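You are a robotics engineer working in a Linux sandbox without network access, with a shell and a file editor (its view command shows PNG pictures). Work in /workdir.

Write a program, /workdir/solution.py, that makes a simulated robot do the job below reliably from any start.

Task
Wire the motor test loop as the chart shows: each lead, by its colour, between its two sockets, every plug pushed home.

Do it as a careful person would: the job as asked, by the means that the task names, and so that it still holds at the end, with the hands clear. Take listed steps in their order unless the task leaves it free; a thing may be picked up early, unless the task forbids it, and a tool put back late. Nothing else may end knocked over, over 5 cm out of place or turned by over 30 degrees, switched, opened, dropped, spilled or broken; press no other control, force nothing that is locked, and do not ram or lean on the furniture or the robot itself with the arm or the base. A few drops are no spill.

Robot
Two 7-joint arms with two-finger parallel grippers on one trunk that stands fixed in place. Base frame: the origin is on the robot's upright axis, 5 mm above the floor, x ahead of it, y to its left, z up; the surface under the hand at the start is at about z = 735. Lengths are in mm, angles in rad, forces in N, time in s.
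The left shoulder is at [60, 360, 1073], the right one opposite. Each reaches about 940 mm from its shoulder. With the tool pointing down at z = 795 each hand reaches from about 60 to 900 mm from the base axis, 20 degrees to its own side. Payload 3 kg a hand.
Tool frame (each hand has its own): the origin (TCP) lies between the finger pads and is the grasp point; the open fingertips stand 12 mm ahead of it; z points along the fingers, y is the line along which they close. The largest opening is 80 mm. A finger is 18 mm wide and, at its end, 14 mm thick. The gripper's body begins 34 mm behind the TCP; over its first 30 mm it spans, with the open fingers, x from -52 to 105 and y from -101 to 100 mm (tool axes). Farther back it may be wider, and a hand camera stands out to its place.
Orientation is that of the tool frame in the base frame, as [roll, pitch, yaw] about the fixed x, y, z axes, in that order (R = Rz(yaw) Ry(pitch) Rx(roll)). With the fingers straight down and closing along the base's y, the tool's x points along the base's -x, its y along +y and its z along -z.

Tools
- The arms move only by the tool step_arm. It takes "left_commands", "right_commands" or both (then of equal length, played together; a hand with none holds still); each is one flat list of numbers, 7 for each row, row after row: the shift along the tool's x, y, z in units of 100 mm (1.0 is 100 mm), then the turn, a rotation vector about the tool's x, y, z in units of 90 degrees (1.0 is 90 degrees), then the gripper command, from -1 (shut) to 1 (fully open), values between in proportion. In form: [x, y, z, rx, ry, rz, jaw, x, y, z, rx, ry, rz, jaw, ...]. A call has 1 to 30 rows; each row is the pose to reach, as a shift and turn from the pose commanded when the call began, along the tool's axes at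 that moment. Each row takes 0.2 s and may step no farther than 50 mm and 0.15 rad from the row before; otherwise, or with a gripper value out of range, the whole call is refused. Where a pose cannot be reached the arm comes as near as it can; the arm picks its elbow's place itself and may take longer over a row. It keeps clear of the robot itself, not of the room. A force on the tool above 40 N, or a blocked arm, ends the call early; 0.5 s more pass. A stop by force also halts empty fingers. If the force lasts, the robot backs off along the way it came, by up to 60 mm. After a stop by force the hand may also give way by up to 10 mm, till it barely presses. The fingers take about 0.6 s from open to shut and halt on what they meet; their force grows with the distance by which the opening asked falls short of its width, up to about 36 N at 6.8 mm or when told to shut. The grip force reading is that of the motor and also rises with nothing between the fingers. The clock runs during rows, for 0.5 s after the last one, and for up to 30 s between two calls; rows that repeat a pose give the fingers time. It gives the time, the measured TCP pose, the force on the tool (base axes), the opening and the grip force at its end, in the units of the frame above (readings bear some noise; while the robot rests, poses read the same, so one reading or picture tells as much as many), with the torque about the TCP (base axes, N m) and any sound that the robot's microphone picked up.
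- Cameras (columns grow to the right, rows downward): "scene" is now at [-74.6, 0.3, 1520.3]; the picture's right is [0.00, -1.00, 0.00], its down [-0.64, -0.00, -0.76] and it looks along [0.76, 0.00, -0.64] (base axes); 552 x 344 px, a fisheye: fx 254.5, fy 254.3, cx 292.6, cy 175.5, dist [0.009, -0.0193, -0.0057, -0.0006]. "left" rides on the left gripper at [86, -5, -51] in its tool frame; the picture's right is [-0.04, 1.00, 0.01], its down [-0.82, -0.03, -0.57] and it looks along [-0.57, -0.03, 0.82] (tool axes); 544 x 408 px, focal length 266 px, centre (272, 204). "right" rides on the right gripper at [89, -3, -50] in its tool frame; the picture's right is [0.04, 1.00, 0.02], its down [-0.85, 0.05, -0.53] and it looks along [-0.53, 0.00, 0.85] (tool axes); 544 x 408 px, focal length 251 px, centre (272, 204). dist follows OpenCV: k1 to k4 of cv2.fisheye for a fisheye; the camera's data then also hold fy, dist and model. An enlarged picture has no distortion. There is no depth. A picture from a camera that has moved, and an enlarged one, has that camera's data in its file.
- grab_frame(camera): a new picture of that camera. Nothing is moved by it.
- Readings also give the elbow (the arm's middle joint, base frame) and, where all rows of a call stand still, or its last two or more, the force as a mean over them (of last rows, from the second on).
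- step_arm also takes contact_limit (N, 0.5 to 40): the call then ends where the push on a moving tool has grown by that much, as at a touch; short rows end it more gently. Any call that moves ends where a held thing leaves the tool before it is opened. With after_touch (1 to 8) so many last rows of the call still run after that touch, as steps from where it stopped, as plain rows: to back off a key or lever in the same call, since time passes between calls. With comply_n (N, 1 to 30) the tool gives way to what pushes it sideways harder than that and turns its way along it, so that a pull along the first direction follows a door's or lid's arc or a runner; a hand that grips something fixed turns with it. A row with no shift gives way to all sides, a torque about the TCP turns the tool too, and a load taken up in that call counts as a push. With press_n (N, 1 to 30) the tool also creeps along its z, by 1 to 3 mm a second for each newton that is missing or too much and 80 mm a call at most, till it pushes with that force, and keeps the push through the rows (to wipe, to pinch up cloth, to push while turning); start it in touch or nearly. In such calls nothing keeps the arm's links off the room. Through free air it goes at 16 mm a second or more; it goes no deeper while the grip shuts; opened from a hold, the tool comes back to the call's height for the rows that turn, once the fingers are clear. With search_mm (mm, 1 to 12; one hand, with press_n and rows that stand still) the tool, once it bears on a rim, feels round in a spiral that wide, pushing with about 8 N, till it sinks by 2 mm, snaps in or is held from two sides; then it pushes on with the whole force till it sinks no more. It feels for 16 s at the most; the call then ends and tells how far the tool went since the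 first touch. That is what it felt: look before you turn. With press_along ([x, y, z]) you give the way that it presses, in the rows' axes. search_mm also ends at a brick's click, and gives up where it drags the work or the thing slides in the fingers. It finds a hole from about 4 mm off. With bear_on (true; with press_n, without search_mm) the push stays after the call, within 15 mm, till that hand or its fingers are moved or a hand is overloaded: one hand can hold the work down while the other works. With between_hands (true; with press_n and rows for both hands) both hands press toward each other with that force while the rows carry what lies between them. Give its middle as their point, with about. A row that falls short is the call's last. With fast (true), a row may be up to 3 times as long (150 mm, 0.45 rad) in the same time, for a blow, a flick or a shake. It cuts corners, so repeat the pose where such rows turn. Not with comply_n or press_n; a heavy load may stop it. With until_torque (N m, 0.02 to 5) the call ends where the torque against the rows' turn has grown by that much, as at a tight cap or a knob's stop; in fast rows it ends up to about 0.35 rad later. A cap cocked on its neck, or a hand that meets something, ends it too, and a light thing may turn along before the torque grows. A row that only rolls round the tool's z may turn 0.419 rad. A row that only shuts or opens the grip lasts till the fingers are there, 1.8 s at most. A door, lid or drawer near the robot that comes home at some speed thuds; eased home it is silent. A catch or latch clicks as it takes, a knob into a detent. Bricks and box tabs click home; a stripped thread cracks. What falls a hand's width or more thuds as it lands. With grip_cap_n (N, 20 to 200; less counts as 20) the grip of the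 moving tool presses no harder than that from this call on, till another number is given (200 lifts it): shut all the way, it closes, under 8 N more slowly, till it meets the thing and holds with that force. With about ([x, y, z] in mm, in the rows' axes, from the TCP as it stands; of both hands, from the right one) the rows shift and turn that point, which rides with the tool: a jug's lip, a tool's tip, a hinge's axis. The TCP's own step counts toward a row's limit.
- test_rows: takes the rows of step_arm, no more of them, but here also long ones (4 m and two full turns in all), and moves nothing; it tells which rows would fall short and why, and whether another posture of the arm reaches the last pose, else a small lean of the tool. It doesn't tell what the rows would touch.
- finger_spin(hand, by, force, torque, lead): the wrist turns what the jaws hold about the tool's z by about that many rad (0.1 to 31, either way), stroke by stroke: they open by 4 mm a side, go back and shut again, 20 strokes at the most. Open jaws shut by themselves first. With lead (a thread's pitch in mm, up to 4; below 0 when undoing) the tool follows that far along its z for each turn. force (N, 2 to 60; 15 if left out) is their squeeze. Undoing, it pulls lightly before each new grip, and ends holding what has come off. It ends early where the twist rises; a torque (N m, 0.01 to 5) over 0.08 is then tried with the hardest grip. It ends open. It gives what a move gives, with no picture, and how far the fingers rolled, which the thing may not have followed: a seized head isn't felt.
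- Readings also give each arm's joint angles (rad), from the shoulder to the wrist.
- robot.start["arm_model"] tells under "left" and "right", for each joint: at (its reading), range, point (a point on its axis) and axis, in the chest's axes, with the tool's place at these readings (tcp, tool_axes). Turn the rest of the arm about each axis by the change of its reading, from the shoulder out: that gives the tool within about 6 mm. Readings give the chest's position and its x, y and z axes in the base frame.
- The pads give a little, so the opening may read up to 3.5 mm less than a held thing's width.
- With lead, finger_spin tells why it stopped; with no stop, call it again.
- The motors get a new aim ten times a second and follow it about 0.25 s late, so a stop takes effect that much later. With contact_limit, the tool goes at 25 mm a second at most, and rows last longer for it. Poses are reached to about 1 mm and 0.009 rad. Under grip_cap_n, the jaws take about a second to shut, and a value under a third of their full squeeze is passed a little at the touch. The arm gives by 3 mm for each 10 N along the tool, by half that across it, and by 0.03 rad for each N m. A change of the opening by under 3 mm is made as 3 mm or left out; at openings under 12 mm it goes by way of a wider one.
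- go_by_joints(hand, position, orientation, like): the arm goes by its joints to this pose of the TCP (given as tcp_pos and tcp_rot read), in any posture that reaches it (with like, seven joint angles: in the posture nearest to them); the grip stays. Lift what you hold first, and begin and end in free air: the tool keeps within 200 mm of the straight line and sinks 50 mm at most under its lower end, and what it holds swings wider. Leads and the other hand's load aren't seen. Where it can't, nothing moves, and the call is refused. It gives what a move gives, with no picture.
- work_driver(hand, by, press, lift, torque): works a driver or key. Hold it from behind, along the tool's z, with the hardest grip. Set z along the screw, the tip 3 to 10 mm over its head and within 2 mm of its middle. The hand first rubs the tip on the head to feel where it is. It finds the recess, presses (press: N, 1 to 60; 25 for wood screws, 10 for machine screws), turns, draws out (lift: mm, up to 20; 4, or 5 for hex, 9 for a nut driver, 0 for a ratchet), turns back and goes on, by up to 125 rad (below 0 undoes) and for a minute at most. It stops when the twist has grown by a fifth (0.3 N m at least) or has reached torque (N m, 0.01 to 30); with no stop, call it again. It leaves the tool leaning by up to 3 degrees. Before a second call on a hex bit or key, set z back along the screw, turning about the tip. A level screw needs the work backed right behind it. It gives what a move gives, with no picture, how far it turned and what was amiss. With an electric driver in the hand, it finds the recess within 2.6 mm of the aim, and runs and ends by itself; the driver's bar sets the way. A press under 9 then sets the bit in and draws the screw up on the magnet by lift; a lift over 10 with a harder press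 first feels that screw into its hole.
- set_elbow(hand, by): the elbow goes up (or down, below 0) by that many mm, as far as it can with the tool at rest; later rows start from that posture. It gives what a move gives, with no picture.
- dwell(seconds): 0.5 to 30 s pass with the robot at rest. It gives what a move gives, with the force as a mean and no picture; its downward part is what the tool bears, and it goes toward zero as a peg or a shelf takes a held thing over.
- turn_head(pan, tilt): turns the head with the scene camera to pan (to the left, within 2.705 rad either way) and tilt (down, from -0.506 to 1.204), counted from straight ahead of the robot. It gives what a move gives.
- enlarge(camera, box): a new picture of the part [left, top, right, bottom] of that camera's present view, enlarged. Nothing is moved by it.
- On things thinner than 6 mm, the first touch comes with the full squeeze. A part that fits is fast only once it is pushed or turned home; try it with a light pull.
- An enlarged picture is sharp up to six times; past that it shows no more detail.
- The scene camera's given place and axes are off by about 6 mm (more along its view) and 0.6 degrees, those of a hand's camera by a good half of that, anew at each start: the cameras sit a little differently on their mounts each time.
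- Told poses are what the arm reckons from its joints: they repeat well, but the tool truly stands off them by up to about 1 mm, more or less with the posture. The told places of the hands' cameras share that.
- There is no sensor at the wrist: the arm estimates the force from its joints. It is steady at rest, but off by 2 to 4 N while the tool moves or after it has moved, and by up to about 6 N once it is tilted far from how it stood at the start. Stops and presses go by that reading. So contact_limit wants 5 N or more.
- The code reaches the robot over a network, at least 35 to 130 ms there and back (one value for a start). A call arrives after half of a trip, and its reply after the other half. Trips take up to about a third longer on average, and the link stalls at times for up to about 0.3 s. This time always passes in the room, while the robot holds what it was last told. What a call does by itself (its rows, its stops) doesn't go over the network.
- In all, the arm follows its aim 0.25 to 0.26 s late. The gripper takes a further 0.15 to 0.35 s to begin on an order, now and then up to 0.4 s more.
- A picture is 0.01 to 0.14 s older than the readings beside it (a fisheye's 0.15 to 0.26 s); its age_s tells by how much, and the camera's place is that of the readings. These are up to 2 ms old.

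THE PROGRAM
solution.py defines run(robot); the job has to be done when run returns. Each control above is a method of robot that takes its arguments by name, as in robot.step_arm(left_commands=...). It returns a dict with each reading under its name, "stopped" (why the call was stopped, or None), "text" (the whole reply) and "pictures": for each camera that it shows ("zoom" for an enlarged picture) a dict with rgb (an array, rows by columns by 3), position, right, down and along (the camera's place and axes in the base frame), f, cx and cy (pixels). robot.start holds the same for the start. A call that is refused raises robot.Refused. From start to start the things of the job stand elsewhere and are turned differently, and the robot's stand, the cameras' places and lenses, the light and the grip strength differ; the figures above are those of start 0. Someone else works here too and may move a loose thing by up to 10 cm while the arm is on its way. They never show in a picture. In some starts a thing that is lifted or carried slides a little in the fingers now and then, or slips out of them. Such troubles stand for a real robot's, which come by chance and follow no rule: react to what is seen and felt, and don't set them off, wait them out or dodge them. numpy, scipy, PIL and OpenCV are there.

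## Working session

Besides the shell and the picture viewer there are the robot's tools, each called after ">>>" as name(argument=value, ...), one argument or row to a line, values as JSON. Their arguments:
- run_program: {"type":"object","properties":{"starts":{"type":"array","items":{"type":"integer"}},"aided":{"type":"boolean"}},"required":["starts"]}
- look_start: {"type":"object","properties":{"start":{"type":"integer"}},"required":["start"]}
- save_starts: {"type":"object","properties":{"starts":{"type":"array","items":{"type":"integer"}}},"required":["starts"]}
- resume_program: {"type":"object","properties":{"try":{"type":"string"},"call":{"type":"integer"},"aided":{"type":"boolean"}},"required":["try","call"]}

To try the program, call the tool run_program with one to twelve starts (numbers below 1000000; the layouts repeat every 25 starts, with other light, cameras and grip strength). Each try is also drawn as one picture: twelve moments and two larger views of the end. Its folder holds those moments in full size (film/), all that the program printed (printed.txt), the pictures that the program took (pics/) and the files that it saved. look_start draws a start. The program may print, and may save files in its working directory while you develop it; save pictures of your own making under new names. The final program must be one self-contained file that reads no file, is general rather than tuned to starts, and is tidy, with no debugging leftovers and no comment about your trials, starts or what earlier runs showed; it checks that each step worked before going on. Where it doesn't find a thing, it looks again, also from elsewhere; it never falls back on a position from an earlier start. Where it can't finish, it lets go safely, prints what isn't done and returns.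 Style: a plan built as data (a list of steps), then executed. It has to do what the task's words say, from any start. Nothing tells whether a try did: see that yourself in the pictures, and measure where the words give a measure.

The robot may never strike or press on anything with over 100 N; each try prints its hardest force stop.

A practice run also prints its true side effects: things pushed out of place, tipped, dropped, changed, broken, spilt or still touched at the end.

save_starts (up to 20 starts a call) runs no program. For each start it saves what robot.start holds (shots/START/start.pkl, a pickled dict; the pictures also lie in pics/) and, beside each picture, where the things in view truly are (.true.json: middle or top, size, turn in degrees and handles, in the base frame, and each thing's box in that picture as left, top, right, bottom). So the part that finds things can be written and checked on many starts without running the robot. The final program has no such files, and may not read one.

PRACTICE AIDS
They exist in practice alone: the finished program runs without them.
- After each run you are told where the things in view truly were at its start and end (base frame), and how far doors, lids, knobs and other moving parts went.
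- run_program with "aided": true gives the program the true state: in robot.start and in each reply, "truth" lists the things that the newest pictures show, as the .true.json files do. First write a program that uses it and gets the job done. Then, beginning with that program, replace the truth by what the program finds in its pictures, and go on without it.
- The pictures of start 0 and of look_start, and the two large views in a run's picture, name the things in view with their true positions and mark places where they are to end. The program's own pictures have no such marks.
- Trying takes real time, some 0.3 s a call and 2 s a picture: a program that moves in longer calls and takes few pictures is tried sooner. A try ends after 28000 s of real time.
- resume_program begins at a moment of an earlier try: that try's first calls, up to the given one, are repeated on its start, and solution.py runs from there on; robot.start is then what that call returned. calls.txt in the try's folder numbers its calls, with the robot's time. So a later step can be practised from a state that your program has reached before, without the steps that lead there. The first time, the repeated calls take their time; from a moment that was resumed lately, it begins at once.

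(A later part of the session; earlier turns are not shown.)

```bash
cd /workdir && cat src/a_head.py src/d_arm.py
```

```text
"""Wire the motor test loop: every lead goes between the two sockets that the chart gives its colour.

Lengths are in mm and angles in rad, in the robot's base frame unless said otherwise.
"""
import heapq
import itertools
import re
from dataclasses import dataclass, field, replace

import cv2
import numpy as np
from scipy import ndimage, optimize, sparse
from scipy.sparse import csgraph
from scipy.spatial.transform import Rotation

UP = np.array([0.0, 0.0, 1.0])
COLOURS = ("red", "yellow", "green", "blue", "black")
BLACK, TABLE, OTHER, UNSEEN = 4, 5, 6, 7  # labels of a map; up to BLACK they are indices of COLOURS

# A plug, measured along its axis from the barrel's front face.
PIN, BARREL, CONE = 14.0, 28.0, 8.0
PLUG_RADIUS, PIN_RADIUS, CORD_RADIUS = 5.5, 1.9, 2.0
RIM_DEPTH = 4.1  # of the barrel below its axis, just beside the pin

# The boxes, whose front faces carry a black and a red socket each.
BOXES = 5
SOCKET_RADIUS, SOCKET_HEIGHT = 10.6, 33.5
BOX_WIDTH, BOX_DEPTH, BOX_HEIGHT, BOX_FITTING_HEIGHT = 102.0, 66.0, 76.0, 116.0
ROUGH_TABLE_Z = 740.0  # only aims the first pictures


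class Setback(Exception):
    """A step did not work."""


@dataclass
class Plug:
    colour: str
    front: np.ndarray  # middle of the barrel's front face
    heading: float  # the way that the pin points
    score: float = 0.0

    def behind(self, distance):
        return self.front - distance * along(self.heading)


def along(heading):
    """Level unit vector(s) for heading(s) about the upright axis."""
    heading = np.asarray(heading, float)
    return np.stack([np.cos(heading), np.sin(heading), np.zeros_like(heading)], -1)


def across(heading):
    """Level unit vector(s) to the left of the heading(s)."""
    return along(np.asarray(heading) + np.pi / 2)


def heading_of(vector):
    return np.arctan2(vector[..., 1], vector[..., 0])


def wrap(angle):
    return (angle + np.pi) % (2 * np.pi) - np.pi


def length(vectors):
    return np.linalg.norm(vectors, axis=-1)


def grid(*axes):
    """All combinations of the given values, one to a row."""
    return np.stack(np.meshgrid(*axes, indexing="ij"), -1).reshape(-1, len(axes)).astype(float)


def blur(image, sigma):
    return cv2.GaussianBlur(np.asarray(image, np.float32), (0, 0), sigma)


def disc(radius):
    reach = np.arange(-int(radius), int(radius) + 1)
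    return (np.hypot(*np.meshgrid(reach, reach)) <= radius).astype(np.uint8)


def grow(mask, radius):
    return cv2.dilate(mask.astype(np.uint8), disc(radius)) > 0


def shrink(mask, radius):
    return cv2.erode(mask.astype(np.uint8), disc(radius)) > 0


def pick_pixels(image, pixels):
    """Values of a one-channel image at (column, row) positions."""
    return ndimage.map_coordinates(image, [pixels[..., 1], pixels[..., 0]], order=1, mode="nearest")


# ---------------------------------------------------------------- the robot

FINGER_TIP, FINGER_HALF_WIDTH, FINGER_THICKNESS = 12.0, 9.0, 14.5
PARK_JOINTS = [-0.19, -0.24, 0.0, 2.31, 0.0, 1.07, -1.76]


def tool_axes(heading, tilt):
    """Tool rotation(s) with the camera towards heading and the fingers tilted that way too."""
    level, tilt = along(heading), np.asarray(tilt, float)[..., None]
    x = np.cos(tilt) * level + np.sin(tilt) * UP
    z = np.sin(tilt) * level - np.cos(tilt) * UP
    return np.stack([x, np.cross(z, x), z], -1)


def finger_drop(tilt):
    """How far the lowest edge of the fingers is below the TCP."""
    return FINGER_TIP * np.cos(tilt) + FINGER_HALF_WIDTH * np.abs(np.sin(tilt))


def finger_hulls(opening):
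    """Corner points of the two fingers, in the tool's axes."""
    finger = np.vstack([grid([-9, 9], [0, FINGER_THICKNESS], [FINGER_TIP, -5]), grid([-11, 11], [10, 27], [-24, -35])])
    return [(finger + [0, opening / 2, 0]) * [1, side, 1] for side in (-1, 1)]


@dataclass(frozen=True)
class Pose:
    position: np.ndarray
    heading: float  # not wrapped: it also tells which way round the wrist is turned
    tilt: float

    @property
    def axes(self):
        return tool_axes(self.heading, self.tilt)

    def shifted(self, by):
        return replace(self, position=self.position + by)

    def at_z(self, z):
        return self.shifted((z - self.position[2]) * UP)

    def leaned(self, by, about):
        """The pose after tilting further about a fixed point."""
        pose = replace(self, tilt=self.tilt + by)
        return replace(pose, position=about + pose.axes @ self.axes.T @ (self.position - about))


def interpolate(poses, step, turn=0.13):
    """The poses after the first, with as many between them as the step and the turn call for."""
    path = []
    for a, b in zip(poses, poses[1:]):
        shift, swing, lean = b.position - a.position, b.heading - a.heading, b.tilt - a.tilt
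        count = int(max(length(shift) / step, np.hypot(swing, lean) / turn)) + 1
        path += [Pose(a.position + part * shift, a.heading + part * swing, a.tilt + part * lean)
                 for part in np.arange(1, count + 1) / count]
    return path


def enlarge(robot, camera, size, pixel, zoom, square=False):
    half = (np.full(2, size[0]) if square else np.asarray(size)) / zoom / 2
    middle = np.clip(pixel, half, size - half)
    return robot.enlarge(camera=camera, box=np.r_[middle - half, middle + half].tolist())["pictures"]["zoom"]


class Head:
    """The scene camera, a fisheye of which only enlarged, undistorted parts are used."""

    def __init__(self, robot):
        self.robot = robot
        self.frame = None
        self.shift, self.turn = np.zeros(3), np.zeros(3)

    def aim(self, pan, tilt):
        self.robot.turn_head(pan=float(pan), tilt=float(tilt))
        self.robot.dwell(seconds=0.5)
        self.frame = self.robot.grab_frame(camera="scene")["pictures"]["scene"]

    def look(self, point, zoom):
        frame = View(self.frame, self.shift, self.turn)
        local = (point - frame.origin) @ frame.axes
        radius = max(length(local[:2]), 1e-6)
        angle = np.arctan2(radius, local[2])
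        angle *= 1 + sum(k * angle ** (2 * i + 2) for i, k in enumerate(self.frame.get("dist", ())))
        pixel = frame.centre + frame.focal * angle * local[:2] / radius
        return View(enlarge(self.robot, "scene", frame.size, pixel, zoom, square=True), self.shift, self.turn)

    def register(self, picture, pixels, points):
        """Correct the camera's place so that the points fall on their pixels."""
        def misfit(guess):
            misses = View(picture, guess[:3], guess[3:]).project(points) - pixels
            return np.r_[misses.ravel() / 0.5, guess[:3] / 6, guess[3:] / 0.01]

        fit = optimize.least_squares(misfit, np.zeros(6), x_scale=[6] * 3 + [0.01] * 3, loss="soft_l1").x
        self.shift, self.turn = fit[:3], fit[3:]


class Arm:
    """One arm with its gripper and camera."""

    def __init__(self, robot, name):
        self.robot, self.name = robot, name
        self.side = 1 if name == "left" else -1
        self.reply = robot.start
        self.shoulder = np.add(robot.start["chest position"], robot.start["arm_model"][name]["point"][0])
        self.park_pose = Pose(self.shoulder + [460, self.side * 90, 10], self.side * np.pi / 2, 0.0)
        self.asked_opening = self.opening
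        self.sounds = []
        self.take_measured_as_aim()
        frame = View(robot.start["pictures"][name])
        self.frame = frame
        self.camera_axes = self.axes.T @ frame.axes
        self.camera_place = self.axes.T @ (frame.origin - self.position)
        self.camera_shift = np.zeros(3)

    # Readings

    @property
    def position(self):
        return np.array(self.reply[f"{self.name}_tcp_pos"])

    @property
    def axes(self):
        return Rotation.from_euler("xyz", self.reply[f"{self.name}_tcp_rot"]).as_matrix()

    @property
    def heading(self):
        return float(self.wrist_heading(heading_of(self.axes[:, 1]) + np.pi / 2, self.position))

    @property
    def tilt(self):
        return float(np.arctan2(self.axes[:, 2] @ along(self.heading), -self.axes[2, 2]))

    @property
    def opening(self):
        return self.reply[f"{self.name}_opening"]

    @property
    def is_shut(self):
        return self.asked_opening == 0

    def last_heard(self, *kinds):
        """The latest of these sounds since the arm's sounds were cleared; else None."""
        return next((sound for sound in reversed(self.sounds) if sound in kinds), None)

    def to_base(self, points):
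        return self.position + np.asarray(points) @ self.axes.T

    def to_tool(self, points):
        return (np.asarray(points) - self.position) @ self.axes

    def take_measured_as_aim(self):
        self.aim, self.aim_axes = Pose(self.position, self.heading, self.tilt), self.axes

    # Reach and shape

    def wrist_heading(self, heading, position):
        """The heading, give or take full turns, that is nearest the middle of the wrist's range."""
        middle = heading_of(position - self.shoulder) + self.side * 1.95
        return middle + wrap(heading - middle)

    def strain(self, position, heading, tilt):
        """0 for an easy pose, 1 and more where the arm is too stretched or the wrist too twisted."""
        fingers = tool_axes(heading, tilt)[..., 2]
        span = self.shoulder - (position - 210 * fingers)
        axial = (span * fingers).sum(-1)
        stretch = np.hypot(axial, np.sqrt(np.maximum(length(span) ** 2 - axial ** 2, 0)) - 88)
        twist = np.abs(heading - heading_of(position - self.shoulder) - self.side * 1.95)
        return np.maximum(np.maximum((stretch - 640) / 66, (twist - 2.1) / 0.45), 0)

    def shape(self, opening=24):
        """Points on the outside of the hand, in the tool's axes."""
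        width = np.linspace(-102, 102, 17)
        camera = self.camera_place + grid([-16, 0, 16], [-16, 0, 16], [-30, 0]) @ self.camera_axes.T
        return np.vstack([*finger_hulls(opening), camera, grid([-20, 0, 20], width, [-34]),
                          grid([-26, 26], width, [-65]), grid([-32, 32], width[::2], [-100]),
                          grid([-53], [-18, 0, 18], [-44, -85])])

    def passes(self, skyline, poses, opening=24):
        """Whether the hand, and a plug in it, stay clear of what stands along this way."""
        shape = np.vstack([self.shape(opening), [[28, 0, 30]]])
        path = [poses[0]] + interpolate(poses, 12)
        return skyline.clears(np.vstack([pose.position + shape @ pose.axes.T for pose in path]))

    def can_follow(self, poses):
        rows = self.rows(interpolate([self.aim, *poses], 400, 0.9))
        try:
            return "short" not in self.robot.test_rows(**rows)["text"]
        except self.robot.Refused:
            return False

    # Moves

    def rows(self, poses):
        rows = [np.r_[(pose.position - self.aim.position) @ self.aim_axes / 100,
                      Rotation.from_matrix(self.aim_axes.T @ pose.axes).as_rotvec() / (np.pi / 2),
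                      np.clip(self.asked_opening / 40 - 1, -1, 1)] for pose in poses]
        return {f"{self.name}_commands": np.concatenate(rows).tolist()}

    def send(self, poses, **options):
        """Play one call's rows; tells whether they ran to their end."""
        self.reply = self.robot.step_arm(**self.rows(poses), **options)
        self.sounds += re.findall("[a-z]+", str(self.reply.get("heard", "")))
        whole = not self.reply["stopped"] and "out of reach" not in self.reply["text"]
        if whole and "press_n" not in options:
            self.aim, self.aim_axes = poses[-1], poses[-1].axes
        else:
            self.take_measured_as_aim()
        return whole

    def try_move(self, *poses, step=40, opening=None, **options):
        if opening is not None:
            self.asked_opening = opening
        path = interpolate([self.aim, *poses], step)
        return all(self.send(path[i:i + 22], **options) for i in range(0, len(path), 22))

    def move(self, *poses, **options):
        if not self.try_move(*poses, **options):
            raise Setback(f"the {self.name} arm did not get there ({self.reply['stopped'] or 'out of reach'})")

    def set_opening(self, opening):
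        self.try_move(self.aim, opening=opening)

    def press(self, direction, force, rows, to=None, **options):
        """Push along a direction for some rows, in the first of which the hand may go to another pose."""
        poses = interpolate([self.aim, to or self.aim], 0.5)
        poses += poses[-1:] * (rows - len(poses))
        self.send(poses, press_n=force, press_along=(direction @ self.aim_axes).tolist(), **options)

    def park(self, clear_z):
        """Go up to clear_z, then out of the scene camera's way, and into the usual posture."""
        if self.aim is self.park_pose:
            return
        for _ in range(3):
            if (self.try_move(self.aim.at_z(max(clear_z, self.aim.position[2])))
                    and self.try_move(self.park_pose, step=48)):
                break
        else:
            if self.position[2] < clear_z - 30:
                raise Setback(f"the {self.name} arm cannot get clear")
        try:
            self.reply = self.robot.go_by_joints(
                hand=self.name, position=self.park_pose.position.tolist(), like=PARK_JOINTS,
                orientation=Rotation.from_matrix(self.park_pose.axes).as_euler("xyz").tolist())
        except self.robot.Refused:
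            pass
        self.take_measured_as_aim()
        if length(self.position - self.park_pose.position) < 3:
            self.aim, self.aim_axes = self.park_pose, self.park_pose.axes

    # Camera

    def look(self, point=None, zoom=1):
        if point is None:
            return View(self.robot.grab_frame(camera=self.name)["pictures"][self.name], self.camera_shift)
        local = (self.to_tool(point) - self.camera_place) @ self.camera_axes - self.camera_shift
        pixel = self.frame.centre + self.frame.focal * local[:2] / local[2]
        return View(enlarge(self.robot, self.name, self.frame.size, pixel, zoom), self.camera_shift)

    def calibrate_camera(self):
        """Correct the camera's place by where it sees the fingers; tells whether that worked."""
        view = View(self.look(self.to_base([5, 0, 3]), 2.1).picture)
        shift = finger_shift(view, self.position, self.axes, self.opening)
        if shift is not None:
            self.camera_shift = shift
        return shift is not None
```

```bash
cd /workdir && cat src/e_plan.py
```

```text
# ---------------------------------------------------------------- choosing what to do with a lead

PLUG_TILTS = np.radians([30, 44])  # tilts at which a hand can push a plug home without meeting a box
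GRIP_BEHIND = 19.0  # from the barrel's front to the middle of the grip
STANDOFF = 75.0  # how far short of home the hand stops to look at socket and plug
USABLE_LENGTH = 440.0  # from a seated plug's tail to the front of the other plug
HANG_HEIGHT, TOUCHDOWN_HEIGHT = 545.0, 500.0  # of a hand from which a whole lead hangs
OVERHANG = 62.0  # how far beside the fingers a cord hangs down
CARRY_HEIGHT, CLEAR_HEIGHT = 62.0, 150.0  # of the TCP: above the leads, and above everything
RELAY_COST, RAKE_COST = 3.0, 7.5  # against 0 for taking a free plug straight to its socket


@dataclass(frozen=True)
class Grasp:
    arm: Arm
    pose: Pose  # with the fingers on the table
    opening: float  # 0 for shut fingers that rake the lead along
    point: np.ndarray  # on the lead
    lead_heading: float  # of the lead there, towards the plug's pin
    to_front: float  # along the lead from there to the barrel's front
    cost: float

    @property
    def is_rake(self):
        return self.opening == 0

    @property
    def on_barrel(self):
        return self.to_front < BARREL

    @property
    def flip(self):
        """0 if the plug is on the camera's side of the hand, else half a turn."""
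        return np.pi * (np.cos(self.pose.heading - self.lead_heading) < 0)

    @property
    def can_plug(self):
        return self.on_barrel and not self.flip and self.pose.tilt >= PLUG_TILTS[0]


@dataclass(frozen=True)
class Transfer:
    """Take a lead along a way: to a socket, or to a place where it is better to take."""
    planner: object
    grasp: Grasp
    way: list
    cost: float
    socket: int = None


@dataclass
class Seat:
    """What is known of a plug that an arm has put into a socket."""
    arm: Arm
    snapped: bool = False
    is_doubted: bool = False  # since some plug was heard to come loose


@dataclass
class Lead:
    colour: str
    sockets: list
    seated: dict = field(default_factory=dict)  # socket -> Seat
    setbacks: list = field(default_factory=list)  # grasps that came to nothing
    moved_last: bool = False
    tries: int = 0  # since a plug last went home

    @property
    def open_sockets(self):
        return [socket for socket in self.sockets if socket not in self.seated]

    @property
    def is_connected(self):
        return not self.open_sockets and all(seat.snapped and not seat.is_doubted for seat in self.seated.values())


def low_stretch(tilt, height):
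    """From where to where, ahead of the TCP, fingertips on the table are lower than height."""
    slope, way = np.tan(np.abs(tilt)) + 1e-6, np.where(tilt < 0, -1, 1)
    edge = FINGER_TIP * np.sin(tilt) - way * FINGER_HALF_WIDTH * np.cos(tilt)
    return edge - way * height * slope, edge + way * np.minimum(height / slope, 2 * FINGER_HALF_WIDTH * np.cos(tilt))


def cheapest(things):
    return sorted(things, key=lambda thing: thing.cost)


class Planner:
    """Finds the transfers that would bring one lead on, and what they cost."""

    def __init__(self, survey, skyline, arms, lead):
        self.survey, self.skyline, self.arms, self.lead = survey, skyline, arms, lead
        self.bench = bench = survey.bench
        self.inward = along(bench.heading)
        self.anchor = bench.sockets[min(lead.seated)] - 45 * self.inward if lead.seated else None
        self.plugs = survey.plugs(lead.colour)[:len(lead.open_sockets)]
        self.foreign = survey.clearances(lead.colour)[1]
        self.edge = survey.distances_to(~survey.on_table)

    def offers(self):
        """Pairs of a rank and a transfer, the lowest rank first; None stands for "nothing lower follows".

        A lead that has been begun goes first, then those that lie close along the boxes.
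        """
        depth = max((-self.bench.local(plug.behind(GRIP_BEHIND))[0] for plug in self.plugs), default=0)
        begun = self.lead.seated or self.lead.moved_last
        delay = (-6 if begun else np.clip(depth - 40, 0, 130) / 6 + depth / 100) + self.lead.tries ** 2 / 3

        def ranked(least, find):
            yield delay + least, None
            yield from ((delay + transfer.cost, transfer) for transfer in cheapest(find()))

        kinds = (0, self.direct_transfers), (RELAY_COST, self.relays), (RAKE_COST, self.rakes)
        return heapq.merge(*(ranked(*kind) for kind in kinds), key=lambda offer: offer[0])

    def direct_transfers(self):
        return [t for plug in self.plugs for t in self.pluggings(self.barrel_grasps(self.survey, self.arms, plug))]

    def relays(self):
        found = [self.barrel_grasps(self.survey, self.arms, plug) for plug in self.plugs]
        found += [self.cord_grasps(self.survey, self.arms, cord) for cord in self.loose_ends()]
        return [transfer for grasps in found for transfer in self.layings(grasps)]

    def revised(self, transfer, table):
        """What the same hand could do in place of a transfer, going by the map of a closer look."""
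        grasp, colour, arms = transfer.grasp, self.lead.colour, [transfer.grasp.arm]
        plugs = sorted(table.plugs(colour), key=lambda plug: length(plug.behind(grasp.to_front) - grasp.point) - 100 * plug.score)
        grasps = self.barrel_grasps(table, arms, plugs[0]) if plugs else []
        direct = self.pluggings(grasps)
        if any(transfer.cost < RELAY_COST for transfer in direct):
            return cheapest(direct)
        if grasp.on_barrel:
            by_cord = self.cord_grasps(table, arms, table.cord(colour, plugs[0].front)) if plugs else []
            return cheapest(direct + self.layings(grasps) + self.layings(by_cord))
        cord = table.cord(colour, grasp.point)
        turns = wrap(2 * (cord.headings - grasp.lead_heading)) / 2
        cord = Cord(cord.points, grasp.lead_heading + turns,
                    grasp.to_front - (cord.points - grasp.point) @ along(grasp.lead_heading))
        near = (length(cord.points - grasp.point) < 30) & (np.abs(turns) < 0.8)
        return cheapest(self.layings(self.cord_grasps(table, arms, cord.where(near))))

    def loose_ends(self):
        """The cord, once from each loose end. Where no plug is seen, the end is where the cord is lost."""
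        survey, colour = self.survey, self.lead.colour
        ends = [survey.cord(colour, plug.front) for plug in self.plugs]
        points = survey.trace(colour)[0]
        if len(points) and len(ends) < len(self.lead.open_sockets):
            known = ends[0] if ends else survey.cord(colour, np.median(points, axis=0) if self.anchor is None else self.anchor)
            while len(ends) < len(self.lead.open_sockets):
                known = survey.cord(colour, known.points[known.distances.argmax()])
                ends.append(replace(known, distances=known.distances + 15))
        return ends

    # Taking hold

    def grasps(self, table, arms, cord, radius, styles):
        """The grasps that are free and in reach, the best first.

        Each style (turn of the hand from the lead, tilt, opening, cost) is tried at each point.
        """
        place, style = grid(range(len(cord.points)), range(len(styles))).astype(int).T
        points, headings, to_front = cord.points[place], cord.headings[place], cord.distances[place]
        turn, tilt, opening, cost = np.asarray(styles)[style].T
        ahead, aside = along(headings + turn), across(headings + turn)
        positions = self.bench.at_height(points - ahead * np.mean(low_stretch(tilt, radius), axis=0)[:, None],
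                                         finger_drop(tilt)[:, None])
        stations = np.linspace(*low_stretch(tilt, radius / 2 + 4), 4).T

        def room(distances, offsets):
            offsets = np.hstack([offsets, -offsets])
            spots = (positions[:, None, None] + ahead[:, None, None] * stations[:, :, None, None]
                     + aside[:, None, None] * offsets[:, None, :, None])
            return table.at(distances, spots).min((1, 2))

        own, foreign = table.clearances(self.lead.colour)
        under = opening[:, None] / 2 + np.linspace(0, FINGER_THICKNESS, 4)
        spare = room(foreign, np.hstack([under, opening[:, None] / 2 * np.linspace(0.1, 0.85, 4)]))
        astride = room(own, under + (3 if radius > CORD_RADIUS else 0))
        cost = cost + np.maximum(8 - spare, 0) ** 2 / 12 + np.maximum(3 - astride, 0) * 0.6
        cost += np.maximum(to_front - 60, 0) / 70 + self.penalty(points, tilt)
        found = []
        for arm, width in itertools.product(arms, np.unique(opening)):
            wrist = arm.wrist_heading(headings + turn, positions)
            strain = arm.strain(positions, wrist, tilt)
            good = np.flatnonzero((opening == width) & (strain < 1) & (spare > 1) & (astride > 0.8))
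            hands = positions[good, None] + arm.shape(width) @ tool_axes(wrist[good], tilt[good]).transpose(0, 2, 1)
            found += [Grasp(arm, Pose(positions[i], wrist[i], tilt[i]), width, points[i], headings[i],
                            to_front[i], cost[i] + strain[i]) for i in good[self.skyline.clears(hands)]]
        return cheapest(found)

    def penalty(self, points, tilt):
        """The added cost of trying again what has failed before."""
        return sum((length(points - failed.point) < 18) * (0.8 + 0.8 * (tilt == failed.pose.tilt))
                   for failed in self.lead.setbacks)

    def barrel_grasps(self, table, arms, plug):
        """A barrel that the shutting fingers have to turn also moves on, so it is taken nearer its front."""
        leans = [(0, PLUG_TILTS[0], 0), (0, PLUG_TILTS[1], 0.6), (0, 0, 0), (np.pi, 0, 0), (np.pi, PLUG_TILTS[0], 0.3)]
        axis = plug.behind(np.linspace(0, BARREL + CONE, 9)[:, None])
        propped = 1.5 * (table.at(table.clearances(plug.colour)[1], axis).min() < 3)
        found = []
        for skew, opening, more in ((0, 22, 0), (0, 19, 0.4), (0, 16, 1.0), (20, 28, 0.6), (38, 40, 1.6), (52, 56, 2.8)):
            styles = [(flip + way * np.radians(skew), tilt, opening, cost + more + propped)
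                      for flip, tilt, cost in leans for way in {1, 1 - 2 * (skew > 0)}]
            to_front = GRIP_BEHIND - skew / 10
            barrel = Cord(plug.behind(to_front)[None], np.array([plug.heading]), np.array([to_front]))
            found += self.grasps(table, arms, barrel, PLUG_RADIUS, styles)
        return cheapest(found)

    def cord_grasps(self, table, arms, cord):
        """Beside the boxes the hand only fits at a slant to the cord, which turns as the fingers shut."""
        styles = [(flip + way * np.radians(skew), np.radians(tilt), opening, (skew / 45) ** 2 + abs(tilt) / 40)
                  for flip in (0, np.pi) for tilt in (0, -15, 15, 30, 44)
                  for skew, opening in ((0, 15), (25, 25), (45, 38), (58, 52), (68, 72)) for way in {1, 1 - 2 * (skew > 0)}]
        cord = cord.where((cord.distances > BARREL + CONE + 16) & (cord.distances < 270))
        grasps = self.grasps(table, arms, cord, CORD_RADIUS, styles) if len(cord.points) else []
        return [grasp for grasp in grasps if grasp.to_front > BARREL + CONE + 4 + grasp.opening / 2]

    def rakes(self):
        """Transfers that draw the cord away from the boxes with the shut fingertips."""
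        bench, survey, found = self.bench, self.survey, []
        lanes = np.linspace(-30, 30, 11)
        runs = np.arange(0, 66, 5.0)
        for cord in self.loose_ends():
            cord = cord.where((bench.local(cord.points)[:, 0] > -90) & (cord.distances > 45) & (cord.distances < 270)
                              & (np.abs(np.sin(cord.headings - bench.heading)) > 0.75))
            for point, heading, distance in zip(cord.points, cord.headings, cord.distances):
                swept = grid(runs, lanes, [0])
                swept[:, 0] = np.abs(swept[:, 1]) * 0.4 - swept[:, 0]
                free = np.minimum.accumulate(survey.at(self.foreign, point + swept @ bench.axes).reshape(len(runs), -1).min(1))
                run = max(runs[free > 16].max(initial=0), 25)
                spare = survey.at(self.foreign, point + grid([4, 10, 16], [-14, 0, 14], [0]) @ bench.axes).min()
                slant = 14 * abs(np.tan(heading - bench.heading + np.pi / 2))
                cost = RAKE_COST + distance / 120 + max(16 - free[5], 0) / 6 + (65 - run) / 30 + 3 * (spare < 2)
                for arm, tilt, gap in itertools.product(self.arms, PLUG_TILTS, (9, 5, 2)):
                    position = bench.at_height(point + (gap + slant - low_stretch(tilt, 0)[0]) * self.inward, finger_drop(tilt))
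                    pose = Pose(position, arm.wrist_heading(bench.heading, position), tilt)
                    strain = arm.strain(position, pose.heading, tilt)
                    if strain < 1 and self.skyline.clears(position + arm.shape(0) @ pose.axes.T):
                        grasp = Grasp(arm, pose, 0, point, heading, distance,
                                      cost + strain + tilt / 2 + (9 - gap) ** 2 / 30 + self.penalty(point, tilt))
                        found.append(Transfer(self, grasp, [pose.shifted(-(run + gap) * self.inward)], grasp.cost))
        return cheapest(found)[:3]

    # Going to a socket

    def home_pose(self, arm, socket, tilt):
        """About where the hand is when its plug is home, or None if it cannot get there."""
        position = self.bench.sockets[socket] - GRIP_BEHIND * self.inward + (finger_drop(tilt) - PLUG_RADIUS) * UP
        pose = Pose(position, arm.wrist_heading(self.bench.heading, position), tilt)
        return pose if arm.strain(position, pose.heading, tilt) < 1 else None

    def pluggings(self, grasps):
        """Transfers that take a plug to a socket, for the best grasp of each arm and tilt.

        The first plug of a lead is lifted till the lead hangs free, and the other one is landed on a free spot.
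        """
        best, found = {}, []
        for grasp in grasps:
            if grasp.can_plug:
                best.setdefault((grasp.arm, grasp.pose.tilt), grasp)
        for grasp, socket in itertools.product(best.values(), self.lead.open_sockets):
            arm, home = grasp.arm, self.home_pose(grasp.arm, socket, grasp.pose.tilt)
            if home is None:
                continue
            cost = grasp.cost + arm.strain(home.position, home.heading, home.tilt)
            last = [home.shifted(-STANDOFF * self.inward + 15 * UP)]
            rest = [other for other in self.lead.open_sockets if other != socket]
            if rest:
                more, poses = self.landing(grasp, home, rest[0])
                cost, last = cost + more, poses + last
            else:
                cost += 4 * (abs(home.heading - grasp.pose.heading) > 3.6)
            if np.isfinite(cost):
                found.append(Transfer(self, grasp, self.carrying(arm, grasp.pose, last), cost, socket))
        return found

    def carrying(self, arm, start, last):
        """The way from start through the last poses, over the lowest safe height."""
        z = max(self.bench.table_z + CARRY_HEIGHT, start.position[2])
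        while not arm.passes(self.skyline, [start.at_z(z), last[0].at_z(max(z, last[0].position[2]))]):
            z += 12
        return [start.at_z(z), last[0].at_z(max(z, last[0].position[2])), *last]

    # Putting a plug down

    def spot_costs(self, points, headings, sockets, scatter):
        """The cost of leaving a plug, give or take scatter, at each point with each heading."""
        bench, survey = self.bench, self.survey
        cost = np.full(len(points), np.inf)
        for taker, socket, tilt in itertools.product(self.arms, sockets, PLUG_TILTS):
            if self.home_pose(taker, socket, tilt):
                positions, tilts = bench.at_height(points, finger_drop(tilt)), np.full(len(points), tilt)
                wrist = taker.wrist_heading(headings, positions)
                strain = np.max([taker.strain(positions, wrist + play, tilts) for play in (-0.3, 0.3)], axis=0)
                fits = (strain < 1) & (np.abs(wrist - bench.heading) < np.pi)
                way = length(points - bench.sockets[socket])
                cost = np.minimum(cost, np.where(fits, strain + way / 500 + 2 * (tilt - PLUG_TILTS[0]), np.inf))
        turn = np.minimum(np.abs(wrap(headings - bench.heading)) + 0.4, np.pi / 2)
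        cost[-bench.local(points)[:, 0] < np.maximum(102 * np.sin(turn), 50) + scatter] = np.inf
        cost[survey.at(self.edge, points) < 35 + scatter] = np.inf
        cost += np.maximum(110 - survey.at(survey.distances_to(survey.bulky), points), 0) / 40
        patch = grid([-14, 0, 16], [-22, -11, 0, 11, 22])
        patches = points[:, None] + along(headings)[:, None] * patch[:, :1] + across(headings)[:, None] * patch[:, 1:]
        return cost + 4 * np.exp(-survey.at(self.foreign, patches).min(1) / scatter)

    def landing(self, grasp, home, rest):
        """The cost and the poses of hanging the lead free and landing its tail for the socket rest."""
        bench, arm = self.bench, grasp.arm
        spots = grid(np.arange(-215, -60, 10), np.arange(-340, 381, 10), [0])
        points, beside = bench.world(spots), spots[:, 1] - bench.local(home.position)[1]
        headings = bench.heading + np.arctan2(beside / 2, spots[:, 0] + 300)
        hands = bench.at_height(points + OVERHANG * self.inward, HANG_HEIGHT)
        strain = arm.strain(hands, np.full(len(hands), home.heading), np.full(len(hands), home.tilt))
        cost = self.spot_costs(points, headings, [rest], 25) + np.where(strain < 1, 0.5 * strain, np.inf)
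        cost[(np.abs(beside) < 80) | (length(points - home.position) > USABLE_LENGTH - 70)] = np.inf
        cost += 1.5 * (beside * bench.local(bench.sockets[rest] - home.position + bench.origin)[1] < 0)
        best = cost.argmin()
        hang = replace(home, position=hands[best])
        touchdown = hang.at_z(bench.table_z + TOUCHDOWN_HEIGHT)

        # The lead is drawn out along itself, so the hand rises close to where it took hold.
        way = length(hands - grasp.point) + 1000 * (strain > 0.7) + 2 * np.abs(spots[:, 0] + 160)
        top = replace(home, position=hands[(way + 3 * np.maximum(np.abs(spots[:, 1]) - bench.half_length, 0)).argmin()])
        return 0.5 * cost[best], [top, hang, touchdown, touchdown.shifted(-130 * (along(headings[best]) + UP))]

    def laying(self, grasp, start=None):
        """The transfer that lays the grasped end where a hand can take it to its socket; else None."""
        bench, survey, arm, tilt = self.bench, self.survey, grasp.arm, grasp.pose.tilt
        spots = grid(np.arange(-250, -60, 12), np.arange(-336, 373, 12), np.radians(np.arange(-120, 121, 20)))
        points, headings = bench.world(spots * [1, 1, 0]), bench.heading + spots[:, 2]
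        trail = grasp.to_front - GRIP_BEHIND
        cost = self.spot_costs(points, headings, self.lead.open_sockets, 14 + trail / 6)
        points, headings, cost = (values[np.isfinite(cost)] for values in (points, headings, cost))

        # The hand sets the dangling plug on its spot, and lays the cord down as it backs away.
        height = finger_drop(tilt) + 22 + trail
        tops = bench.at_height(points - min(0.8 * trail, OVERHANG) * along(headings), height)
        drops = bench.at_height(points - trail * along(headings), finger_drop(tilt))
        wrist, tilts = arm.wrist_heading(headings + grasp.flip, drops), np.full(len(points), tilt)
        strain = np.maximum(arm.strain(drops, wrist, tilts), arm.strain(tops, wrist, tilts))
        cost += np.where(strain < 1, 0.5 * strain, np.inf) + (wrist - grasp.pose.heading) ** 2 / 8
        cost += length(drops - grasp.point) / 500 + np.maximum(22 - survey.at(self.foreign, drops), 0) / 30
        cost[survey.at(self.edge, drops) < 25] = np.inf
        if self.anchor is not None:
            taut = np.maximum(length(drops - self.anchor), length(tops - self.anchor)) + grasp.to_front - USABLE_LENGTH
            cost[taut > 0] = np.inf

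        # A cord that is left bent or pushed together springs back and takes the plug along.
        before, behind = (survey.cord(self.lead.colour, grasp.point + way * along(grasp.lead_heading)) for way in (15, -20))
        if len(before.points) == len(behind.points) > 0:
            cord = before.where(before.distances >= behind.distances)
            if len(cord.points):
                lie = drops - cord.points[np.abs(cord.distances - 190).argmin()]
                cost += 0.6 * wrap(headings - heading_of(lie)) ** 2 + np.maximum(130 - length(lie), 0) / 60
        for i in np.argsort(cost)[:200]:
            top, goal = Pose(tops[i], wrist[i], tilt), Pose(drops[i], wrist[i], tilt)
            if np.isfinite(cost[i]) and arm.passes(self.skyline, [top, goal]):
                way = self.carrying(arm, start or grasp.pose, [top, goal])
                return Transfer(self, grasp, way, RELAY_COST + grasp.cost + 0.5 * cost[i])
        return None

    def layings(self, grasps):
        """Transfers that lay the lead down, for the best grasp of each arm and way round."""
        best = {}
        for grasp in grasps:
            if grasp.cost < grasps[0].cost + 2.5:
                best.setdefault((grasp.arm, grasp.flip), grasp)
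        return [transfer for transfer in map(self.laying, best.values()) if transfer]
```

```bash
cd /workdir && cat dev/hooks.py dev/e41.py; ls runs | tail -20; grep -h -E "RAMP|PUSH HOME" runs/033*/trace.txt | cut -c1-120 | head -70
```

```text
# ---- development hooks
import pickle, time, traceback
_log={};_out=open('trace.txt','w');_T0=time.time();_S={'n':0,'truth':None,'clock':0,'ctx':'','pic':0}
_print=print
np.set_printoptions(precision=1,suppress=True,linewidth=200)
def note(*a): _print('%3d %4.0f'%(_S['n'],_S['clock']),*a,file=_out,flush=True)
def print(*a): note('PRINT',*a); _print(*a)
class _R:
    def __init__(s,r): s.r=r; s.start=r.start; s.Refused=r.Refused
    def __getattr__(s,name):
        def f(**kw):
            _S['n']+=1
            try: r=getattr(s.r,name)(**kw)
            except s.Refused as e: note('REFUSED',name,e); raise
            _S['truth']=r.get('truth'); _S['clock']=r.get('clock',_S['clock'])
            if name=='test_rows' and 'short' in r['text']: note('  test',r['text'][:130])
            if name=='step_arm':
                h='left' if 'left_commands' in kw else 'right'
                ex={k:v for k,v in r.items() if not k.startswith(('left_','right_','chest','head ','truth','pictures','text','clock','stopped','stops so','left joints','right joints'))}
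                st=r['stopped'] or ''
                if 'search_mm' in kw or (ex=={'heard':'snap'} and _S.get('home') is not None): pass
                elif ex or (st and ('as was asked' not in st or kw.get('contact_limit',0)>6)): note('  reply',st[15:110],ex,r[h+'_wrist_force'],r[h+'_opening'])
            for c,p in r['pictures'].items():
                _S['pic']+=1; j=_S.get('job'); cam=kw.get('camera')
                arm=[a for a in j.arms if a.name==cam] if j else []
                _log[_S['pic']]=dict({k:v for k,v in p.items() if k!='rgb'},file='%03d_%s.png'%(_S['pic'],c),cam=cam,ctx=_S['ctx'],truth=r.get('truth'),call=_S['n'],
                    **(dict(pose=(arm[0].position,arm[0].axes),opening=arm[0].opening,shift=arm[0].camera_shift) if arm else {}))
            return r
        return f
_NAMES={v:k for k,v in vars(Job).items() if callable(v)}
def _safe(f,*a):
    try: f(*a)
    except Exception: note('HOOK',traceback.format_exc())
def _wrap(cls,name,pre=None,post=None):
    if not hasattr(cls,name): return
    o=getattr(cls,name)
    def f(s,*a,**k):
        c=_S['ctx'];_S['ctx']=name if cls is Job else c
        if pre: _safe(pre,s,*a)
        try: r=o(s,*a,**k)
        finally: _S['ctx']=c
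        if post: _safe(post,s,r,*a)
        return r
    setattr(cls,name,f)
def _tp(j,colour): return [j.bench.local(o['centre']).round().astype(int).tolist()+[o['tilt']] for o in _S['truth'] or [] if o['name']==colour+' plug']
def _tr(j,t):
    if t is None: return 'none'
    g=t.grasp;b=j.bench;D=lambda a:int(round(np.degrees(a)));e=t.way[-1];X=lambda p:b.local(p)[:2].round().astype(int).tolist()
    if t.socket is not None:
        what='socket %d'%t.socket
        if len(t.way)>3: what+=' top %s land %s %d'%(X(t.way[2].position),X(t.way[3].position-OVERHANG*b.axes[0]),D(wrap(heading_of(t.way[-3].position-t.way[-2].position)-b.heading)))
    elif g.is_rake: what='rake to %s'%X(e.position)
    else: what='lay %s %d'%(X(e.position+(g.to_front-11)*along(e.heading-g.flip)),D(wrap(e.heading-g.flip-b.heading)))
    return '%s %s at %s lead %d hand %d tilt %d op %d front %.0f cost %.1f/%.1f -> %s'%(t.planner.lead.colour,g.arm.name[0].upper(),X(g.point),D(wrap(g.lead_heading-b.heading)),D(g.pose.heading-b.heading),D(g.pose.tilt),g.opening,g.to_front,g.cost,t.cost,what)
_PAL=np.array([(0,0,255),(0,230,255),(0,200,0),(255,80,0),(0,0,0),(170,170,170),(255,255,255),(90,60,90)],np.uint8)
def _map(j,m,*a):
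    im=_PAL[m.labels]; im[m.bulky]=(200,200,120); cv2.imwrite('map%03d.png'%_S['pic'],im[::-1,::-1]); _log['seated',_S['pic']]=list(j.seated); _log['leads',_S['pic']]=[(l.colour,l.sockets,list(l.seated),l.moved_last) for l in j.leads]
def _ms(j,r):
    note('sockets',j.bench.origin,round(np.degrees(j.bench.heading),1),'head',j.head.shift,np.degrees(j.head.turn),[a.camera_shift for a in j.arms],'true table',[o['foot_top_z'][0] for o in _S['truth'] or [] if 'plug' in o['name']][:2])
_wrap(Job,'__init__',None,lambda j,r,*a:_S.update(job=j))
_wrap(Job,'measure_sockets',None,_ms)
_wrap(Job,'read_chart',None,lambda j,r:note([(l.colour,l.sockets) for l in j.leads]))
_wrap(Job,'survey',None,_map);_wrap(Job,'look_closely',None,_map)
def _pl(j,t):
    p=t.planner; note('== p%d'%_S['pic'],_tr(j,t)); note('   saw',[(p.bench.local(q.behind(11))[:2].round().astype(int).tolist(),int(np.degrees(wrap(q.heading-p.bench.heading))),round(float(q.score),2)) for q in p.plugs],_tp(j,p.lead.colour))
_wrap(Job,'confirm',_pl,lambda j,r,t:note('   do p%d'%_S['pic'],_tr(j,r)))
_wrap(Job,'touch_down',None,lambda j,r,arm,p,o,d:(_S.update(rise=r),(d>3 or o==0 or r>1.5) and note('   touch %.1f op %.1f'%(r,arm.opening))))
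_wrap(Arm,'set_opening',None,lambda a,r,o:o==0 and note('   took rise %.1f op %.1f grip %.0f'%(_S['rise'],a.opening,a.reply[a.name+'_grip_force'])))
_send=Arm.send
def _snd(a,poses,**k):
    r=_send(a,poses,**k)
    if _S.get('home') is not None and k: _S['path'].append(('c' if 'comply_n' in k else 'p' if 'press_n' in k else '|')+'%.1f,%.1f,%.1f'%tuple(_S['job'].bench.axes@(a.position-_S['home'])))
    return r
Arm.send=_snd
_fp=fit_plug
def fit_plug(v,c,f,h,o,r):
    g=_fp(v,c,f,h,o,r); _S['fit']=None if g is None else round(float((g-f)@along(h))-5*(o is TAIL_OUTLINE),1); return g
_wrap(Job,'plug_in')
def _sp(j,r,arm,c,f): _S['fit']='%.1f pitch %.0f/%s'%((r[0]-f)@arm.axes.T@j.inward,np.degrees(arm.tilt-r[1]),[o['tilt']-90 for o in _S['truth'] or [] if o['name']==c+' plug' and length(o['centre']-arm.position)<30])
_o_sp=Job.sight_plug
def _w_sp(j,*a):
    r=_o_sp(j,*a); _safe(_sp,j,r,*a); return r
Job.sight_plug=_w_sp
_wrap(Job,'insert',lambda j,arm,home,p,a:_S.update(home=home.position,path=['rest%.0f'%np.degrees(p)]),lambda j,r,*a:(note('   insert p%d'%_S['pic'],r,'nose',_S['fit'],' '.join(_S['path'])),_S.update(home=None)))
_wrap(Job,'check_seat',None,lambda j,r,l,n:note('   seat p%d'%_S['pic'],n,n in l.seated and l.seated[n].snapped,_S['fit'],_tp(j,l.colour)))
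_wrap(Job,'push',lambda j,arm,s:_S.update(home=arm.position,path=[]),lambda j,r,*a:(note('   push',r,' '.join(_S['path'])),_S.update(home=None)))
_wrap(Job,'push_again',lambda j,arm,n,g:note('   PUSH HOME',n,g))
_wrap(Job,'inspect',lambda j:note('   INSPECT'))
PREPARATION=[replace(p,action=getattr(Job,_NAMES[p.action])) for p in PREPARATION]
_run=run
def run(robot):
    try: _run(_R(robot))
    except Exception as e: note(traceback.format_exc()); _print('CRASH',repr(e))
    finally:
        j=_S.get('job'); note('real time %.0f'%(time.time()-_T0))
        if j and j.bench: _log['job']=dict(sockets=j.bench.sockets,origin=j.bench.origin,outline=j.bench.outline,head=(j.head.shift,j.head.turn))
        pickle.dump(_log,open('log.pkl','wb'))
# ramp the push to see the snap force; from the sixth plug on leave the push to push_again
_push0=Job.push
def _ramp(j,arm,socket):
    if _S['ctx']=='push_again': return _push0(j,arm,socket)
    k=_S['inj']=_S.get('inj',-1)+1
    if k<4:
        for f in (12,14,16,18,20,22,24,26,28,30):
            arm.press(j.inward,f,8,comply_n=2)
            if arm.last_heard('snap'): break
        note('   RAMP',f,arm.last_heard('snap'))
    elif k>6: return _push0(j,arm,socket)
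    arm.press(j.inward,4,8,comply_n=2)
    return arm.last_heard('snap')=='snap'
Job.push=_ramp
029_start8
030_start10
031_start10
031_start11
031_start13
031_start14
031_start16
031_start18
031_start19
031_start6
032_start18
032_start20
032_start21
032_start22
033_start12
033_start20
033_start23
033_start24
033_start6
033_start7
122  216    RAMP 22 snap
159  271    RAMP 22 snap
224  435    RAMP 14 snap
254  480    RAMP 12 snap
290  558    PUSH HOME 3 5.749999999999992
327  619    PUSH HOME 1 5.500000000000019
366  706    PUSH HOME 7 4.499999999999926
152  245    RAMP 16 snap
185  296    RAMP 16 snap
222  383    RAMP 18 snap
255  436    RAMP 16 snap
292  514    PUSH HOME 3 5.749999999999929
329  572    PUSH HOME 1 5.500000000000013
368  657    PUSH HOME 7 4.750000000000022
121  192    RAMP 16 snap
156  254    RAMP 20 snap
194  336    RAMP 22 snap
225  380    RAMP 14 snap
261  454    PUSH HOME 3 5.999999999999973
298  508    PUSH HOME 1 6.499999999999966
338  593    PUSH HOME 2 6.499999999999994
118  186    RAMP 14 snap
172  272    RAMP 12 snap
232  387    RAMP 16 snap
263  438    RAMP 14 snap
300  514    PUSH HOME 2 7.000000000000064
337  574    PUSH HOME 7 7.250000000000075
379  668    PUSH HOME 3 7.500000000000062
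 97  167    RAMP 20 snap
154  256    RAMP 16 snap
215  376    RAMP 20 snap
249  429    RAMP 18 snap
338  586    PUSH HOME 3 4.499999999999902
376  648    PUSH HOME 1 5.49999999999993
415  706    PUSH HOME 1 4.750000000000007
141  231    RAMP 18 snap
196  306    RAMP 14 snap
229  379    RAMP 14 snap
261  426    RAMP 16 snap
347  583    PUSH HOME 0 8.999999999999952
409  676    PUSH HOME 4 5.749999999999906
450  763    PUSH HOME 7 6.749999999999956
```

```bash
cd /workdir && grep -h -A4 "PUSH HOME" runs/033*/trace.txt | sed 's/, /,/g; s/  */ /g' | cut -c1-150 | grep -v '^--' | head -100
```

```text
290 558 PUSH HOME 3 5.749999999999992
293 564 took rise -0.1 op 9.2 grip 38
295 569 push True c7.1,-1.7,-1.1 c7.1,-1.5,-0.3
297 572 seat p73 3 True -5.8 [[-10,106,32,90],[-200,321,5,90]]
304 579 == p76 red L at [-209,318] lead 32 hand 32 tilt 30 op 22 front 19 cost 0.0/0.0 -> socket 1
327 619 PUSH HOME 1 5.500000000000019
330 624 took rise -0.1 op 9.0 grip 38
332 630 push True c6.3,-0.6,-0.7 c6.3,-0.6,-0.3
334 632 seat p80 1 True -5.5 [[-10,106,32,90],[-10,237,32,90]]
341 639 == p83 yellow R at [-249,-235] lead -27 hand -27 tilt 30 op 22 front 19 cost 0.0/1.0 -> socket 7 top [-103,-230] land [-95,-30] 17
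366 706 PUSH HOME 7 4.499999999999926
369 711 took rise -0.2 op 9.2 grip 38
371 717 push True c5.5,1.8,0.1 c5.4,1.6,0.4
373 719 seat p87 7 True -4.5 [[-88,17,12,108],[-10,-154,33,90]]
380 725 == p90 yellow L at [-115,-5] lead 39 hand 39 tilt 0 op 15 front 59 cost 0.0/3.7 -> lay [-86,159] 20
292 514 PUSH HOME 3 5.749999999999929
295 519 took rise -0.2 op 9.4 grip 40
297 525 push True c6.6,-0.8,-0.2 c6.5,-0.9,0.1
299 527 seat p85 3 True -5.7 [[-11,107,33,90],[-183,299,5,90]]
306 533 == p88 red L at [-190,295] lead 25 hand 25 tilt 30 op 22 front 19 cost 0.0/0.0 -> socket 1
329 572 PUSH HOME 1 5.500000000000013
332 576 took rise -0.3 op 9.2 grip 40
334 582 push True c5.6,0.2,-0.3 c5.6,0.1,0.0
336 585 seat p92 1 True -5.5 [[-11,107,33,90],[-12,237,33,90]]
343 591 == p95 yellow R at [-121,-186] lead -105 hand -105 tilt 30 op 22 front 19 cost 0.3/0.9 -> socket 7 top [-103,-190] land [-155,-30] 23
368 657 PUSH HOME 7 4.750000000000022
371 662 took rise 0.0 op 9.4 grip 40
373 668 push True c5.3,1.7,-0.9 c5.3,1.3,-0.4
375 670 seat p99 7 True -4.8 [[-134,-15,5,90],[-11,-153,33,90]]
382 676 == p102 yellow L at [-139,-20] lead 31 hand 31 tilt 30 op 22 front 19 cost 0.0/0.0 -> socket 2
261 454 PUSH HOME 3 5.999999999999973
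264 459 took rise -0.1 op 9.2 grip 24
266 464 push True c10.6,0.3,-0.5 c10.7,0.5,-0.2
268 467 seat p68 3 True -6.0 [[-11,106,33,90],[-156,286,5,90]]
275 472 == p71 red L at [-166,281] lead 20 hand 20 tilt 30 op 22 front 19 cost 0.0/0.0 -> socket 1
298 508 PUSH HOME 1 6.499999999999966
301 512 took rise -0.0 op 9.2 grip 24
303 518 push True c11.1,-0.2,-1.0 c11.3,0.1,-0.2
305 520 seat p75 1 True -6.5 [[-11,107,33,90],[-11,237,33,89]]
312 526 == p78 yellow L at [-224,210] lead 74 hand 74 tilt 30 op 22 front 19 cost 0.0/0.9 -> socket 2 top [-103,210] land [-145,0] -26
338 593 PUSH HOME 2 6.499999999999994
341 597 took rise 0.2 op 9.6 grip 24
344 606 push True c7.0,0.2,-0.3 c14.9,0.1,-0.6 c15.0,0.5,0.2
346 609 seat p82 2 True -6.5 [[-11,154,33,90],[-167,42,5,88]]
353 615 == p85 yellow R at [-176,40] lead 8 hand 8 tilt 30 op 22 front 19 cost 0.0/0.0 -> socket 7
300 514 PUSH HOME 2 7.000000000000064
303 519 took rise 0.4 op 9.2 grip 28
305 524 push True c16.1,-0.7,0.3 c16.1,-0.7,0.4
307 527 seat p74 2 True -7.0 [[-10,154,33,91],[-228,0,5,90]]
314 532 == p77 yellow R at [-235,4] lead -34 hand -34 tilt 30 op 22 front 19 cost 0.0/0.0 -> socket 7
337 574 PUSH HOME 7 7.250000000000075
340 578 took rise -0.1 op 9.4 grip 28
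343 587 push True c13.0,0.3,-1.4 c18.3,0.4,-1.2 c18.3,-0.0,-1.0
345 590 seat p81 7 True -7.3 [[-10,154,33,90],[-11,-153,33,91]]
352 596 == p84 red L at [-237,-261] lead -102 hand -82 tilt 30 op 28 front 17 cost 1.4/1.7 -> socket 3 top [-103,-120] land [-215,330] 53
379 668 PUSH HOME 3 7.500000000000062
382 673 took rise 0.3 op 9.2 grip 27
385 682 push True c12.9,1.2,0.1 c21.8,1.6,1.5 c21.8,1.5,1.5
387 685 seat p88 3 True -7.5 [[-215,385,5,90],[-11,108,33,90]]
394 690 == p91 red L at [-219,377] lead 58 hand 58 tilt 30 op 22 front 19 cost 0.0/0.0 -> socket 1
338 586 PUSH HOME 3 4.499999999999902
341 591 took rise -0.3 op 8.6 grip 24
343 597 push True c11.8,-0.3,-1.3 c12.2,-0.2,-1.0
345 600 seat p79 3 True -4.5 [[-10,108,32,89],[-142,323,5,90]]
352 609 == p82 red L at [-147,315] lead 66 hand 66 tilt 30 op 22 front 19 cost 0.0/0.0 -> socket 1
376 648 PUSH HOME 1 5.49999999999993
379 652 took rise -0.2 op 2.0 grip 24
385 664 PRINT red lead: a plug is not in its socket; trying again
385 664 seat p86 1 False -5.5 [[-10,108,31,90],[-126,292,5,90]]
392 670 == p89 red L at [-129,285] lead 73 hand 93 tilt 30 op 28 front 17 cost 1.2/1.2 -> socket 1
415 706 PUSH HOME 1 4.750000000000007
418 711 took rise -0.2 op 9.0 grip 24
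421 720 push True c8.1,-0.6,-1.2 c15.5,-0.7,-1.0 c15.6,-0.5,-0.2
423 723 seat p93 1 True -4.8 [[-10,108,31,90],[-11,238,31,90]]
430 729 == p96 yellow L at [-168,236] lead 135 hand 135 tilt 30 op 22 front 19 cost 0.0/0.8 -> socket 2 top [-103,240] land [-115,-30] -26
347 583 PUSH HOME 0 8.999999999999952
350 588 took rise 0.0 op 9.5 grip 36
353 597 push True c5.4,-0.6,-0.6 c8.9,-0.8,-0.5 c9.1,-0.6,0.5
355 599 seat p84 0 True -9.0 [[-11,284,34,89],[-115,212,8,73]]
362 605 == p87 black L at [-110,221] lead -113 hand 67 tilt 0 op 22 front 19 cost 0.0/3.7 -> lay [-100,43] -40
409 676 PUSH HOME 4 5.749999999999906
412 681 took rise -0.2 op 9.5 grip 37
414 687 push True c4.7,1.2,0.0 c5.2,0.6,0.4
416 689 seat p95 4 True -5.7 [[-11,284,33,90],[-11,24,33,90]]
423 696 == p98 yellow R at [-241,-209] lead -113 hand -113 tilt 30 op 22 front 19 cost 0.0/0.6 -> socket 7 top [-103,-210] land [-95,-30] 17
450 763 PUSH HOME 7 6.749999999999956
453 768 took rise -0.2 op 9.5 grip 37
455 773 push True c6.2,1.8,-1.4 c6.1,1.2,-0.1
457 776 seat p102 7 True -6.8 [[-106,-52,5,88],[-11,-154,34,89]]
464 781 == p105 yellow L at [-114,-51] lead -7 hand -7 tilt 30 op 22 front 19 cost 0.0/0.0 -> socket 2
```

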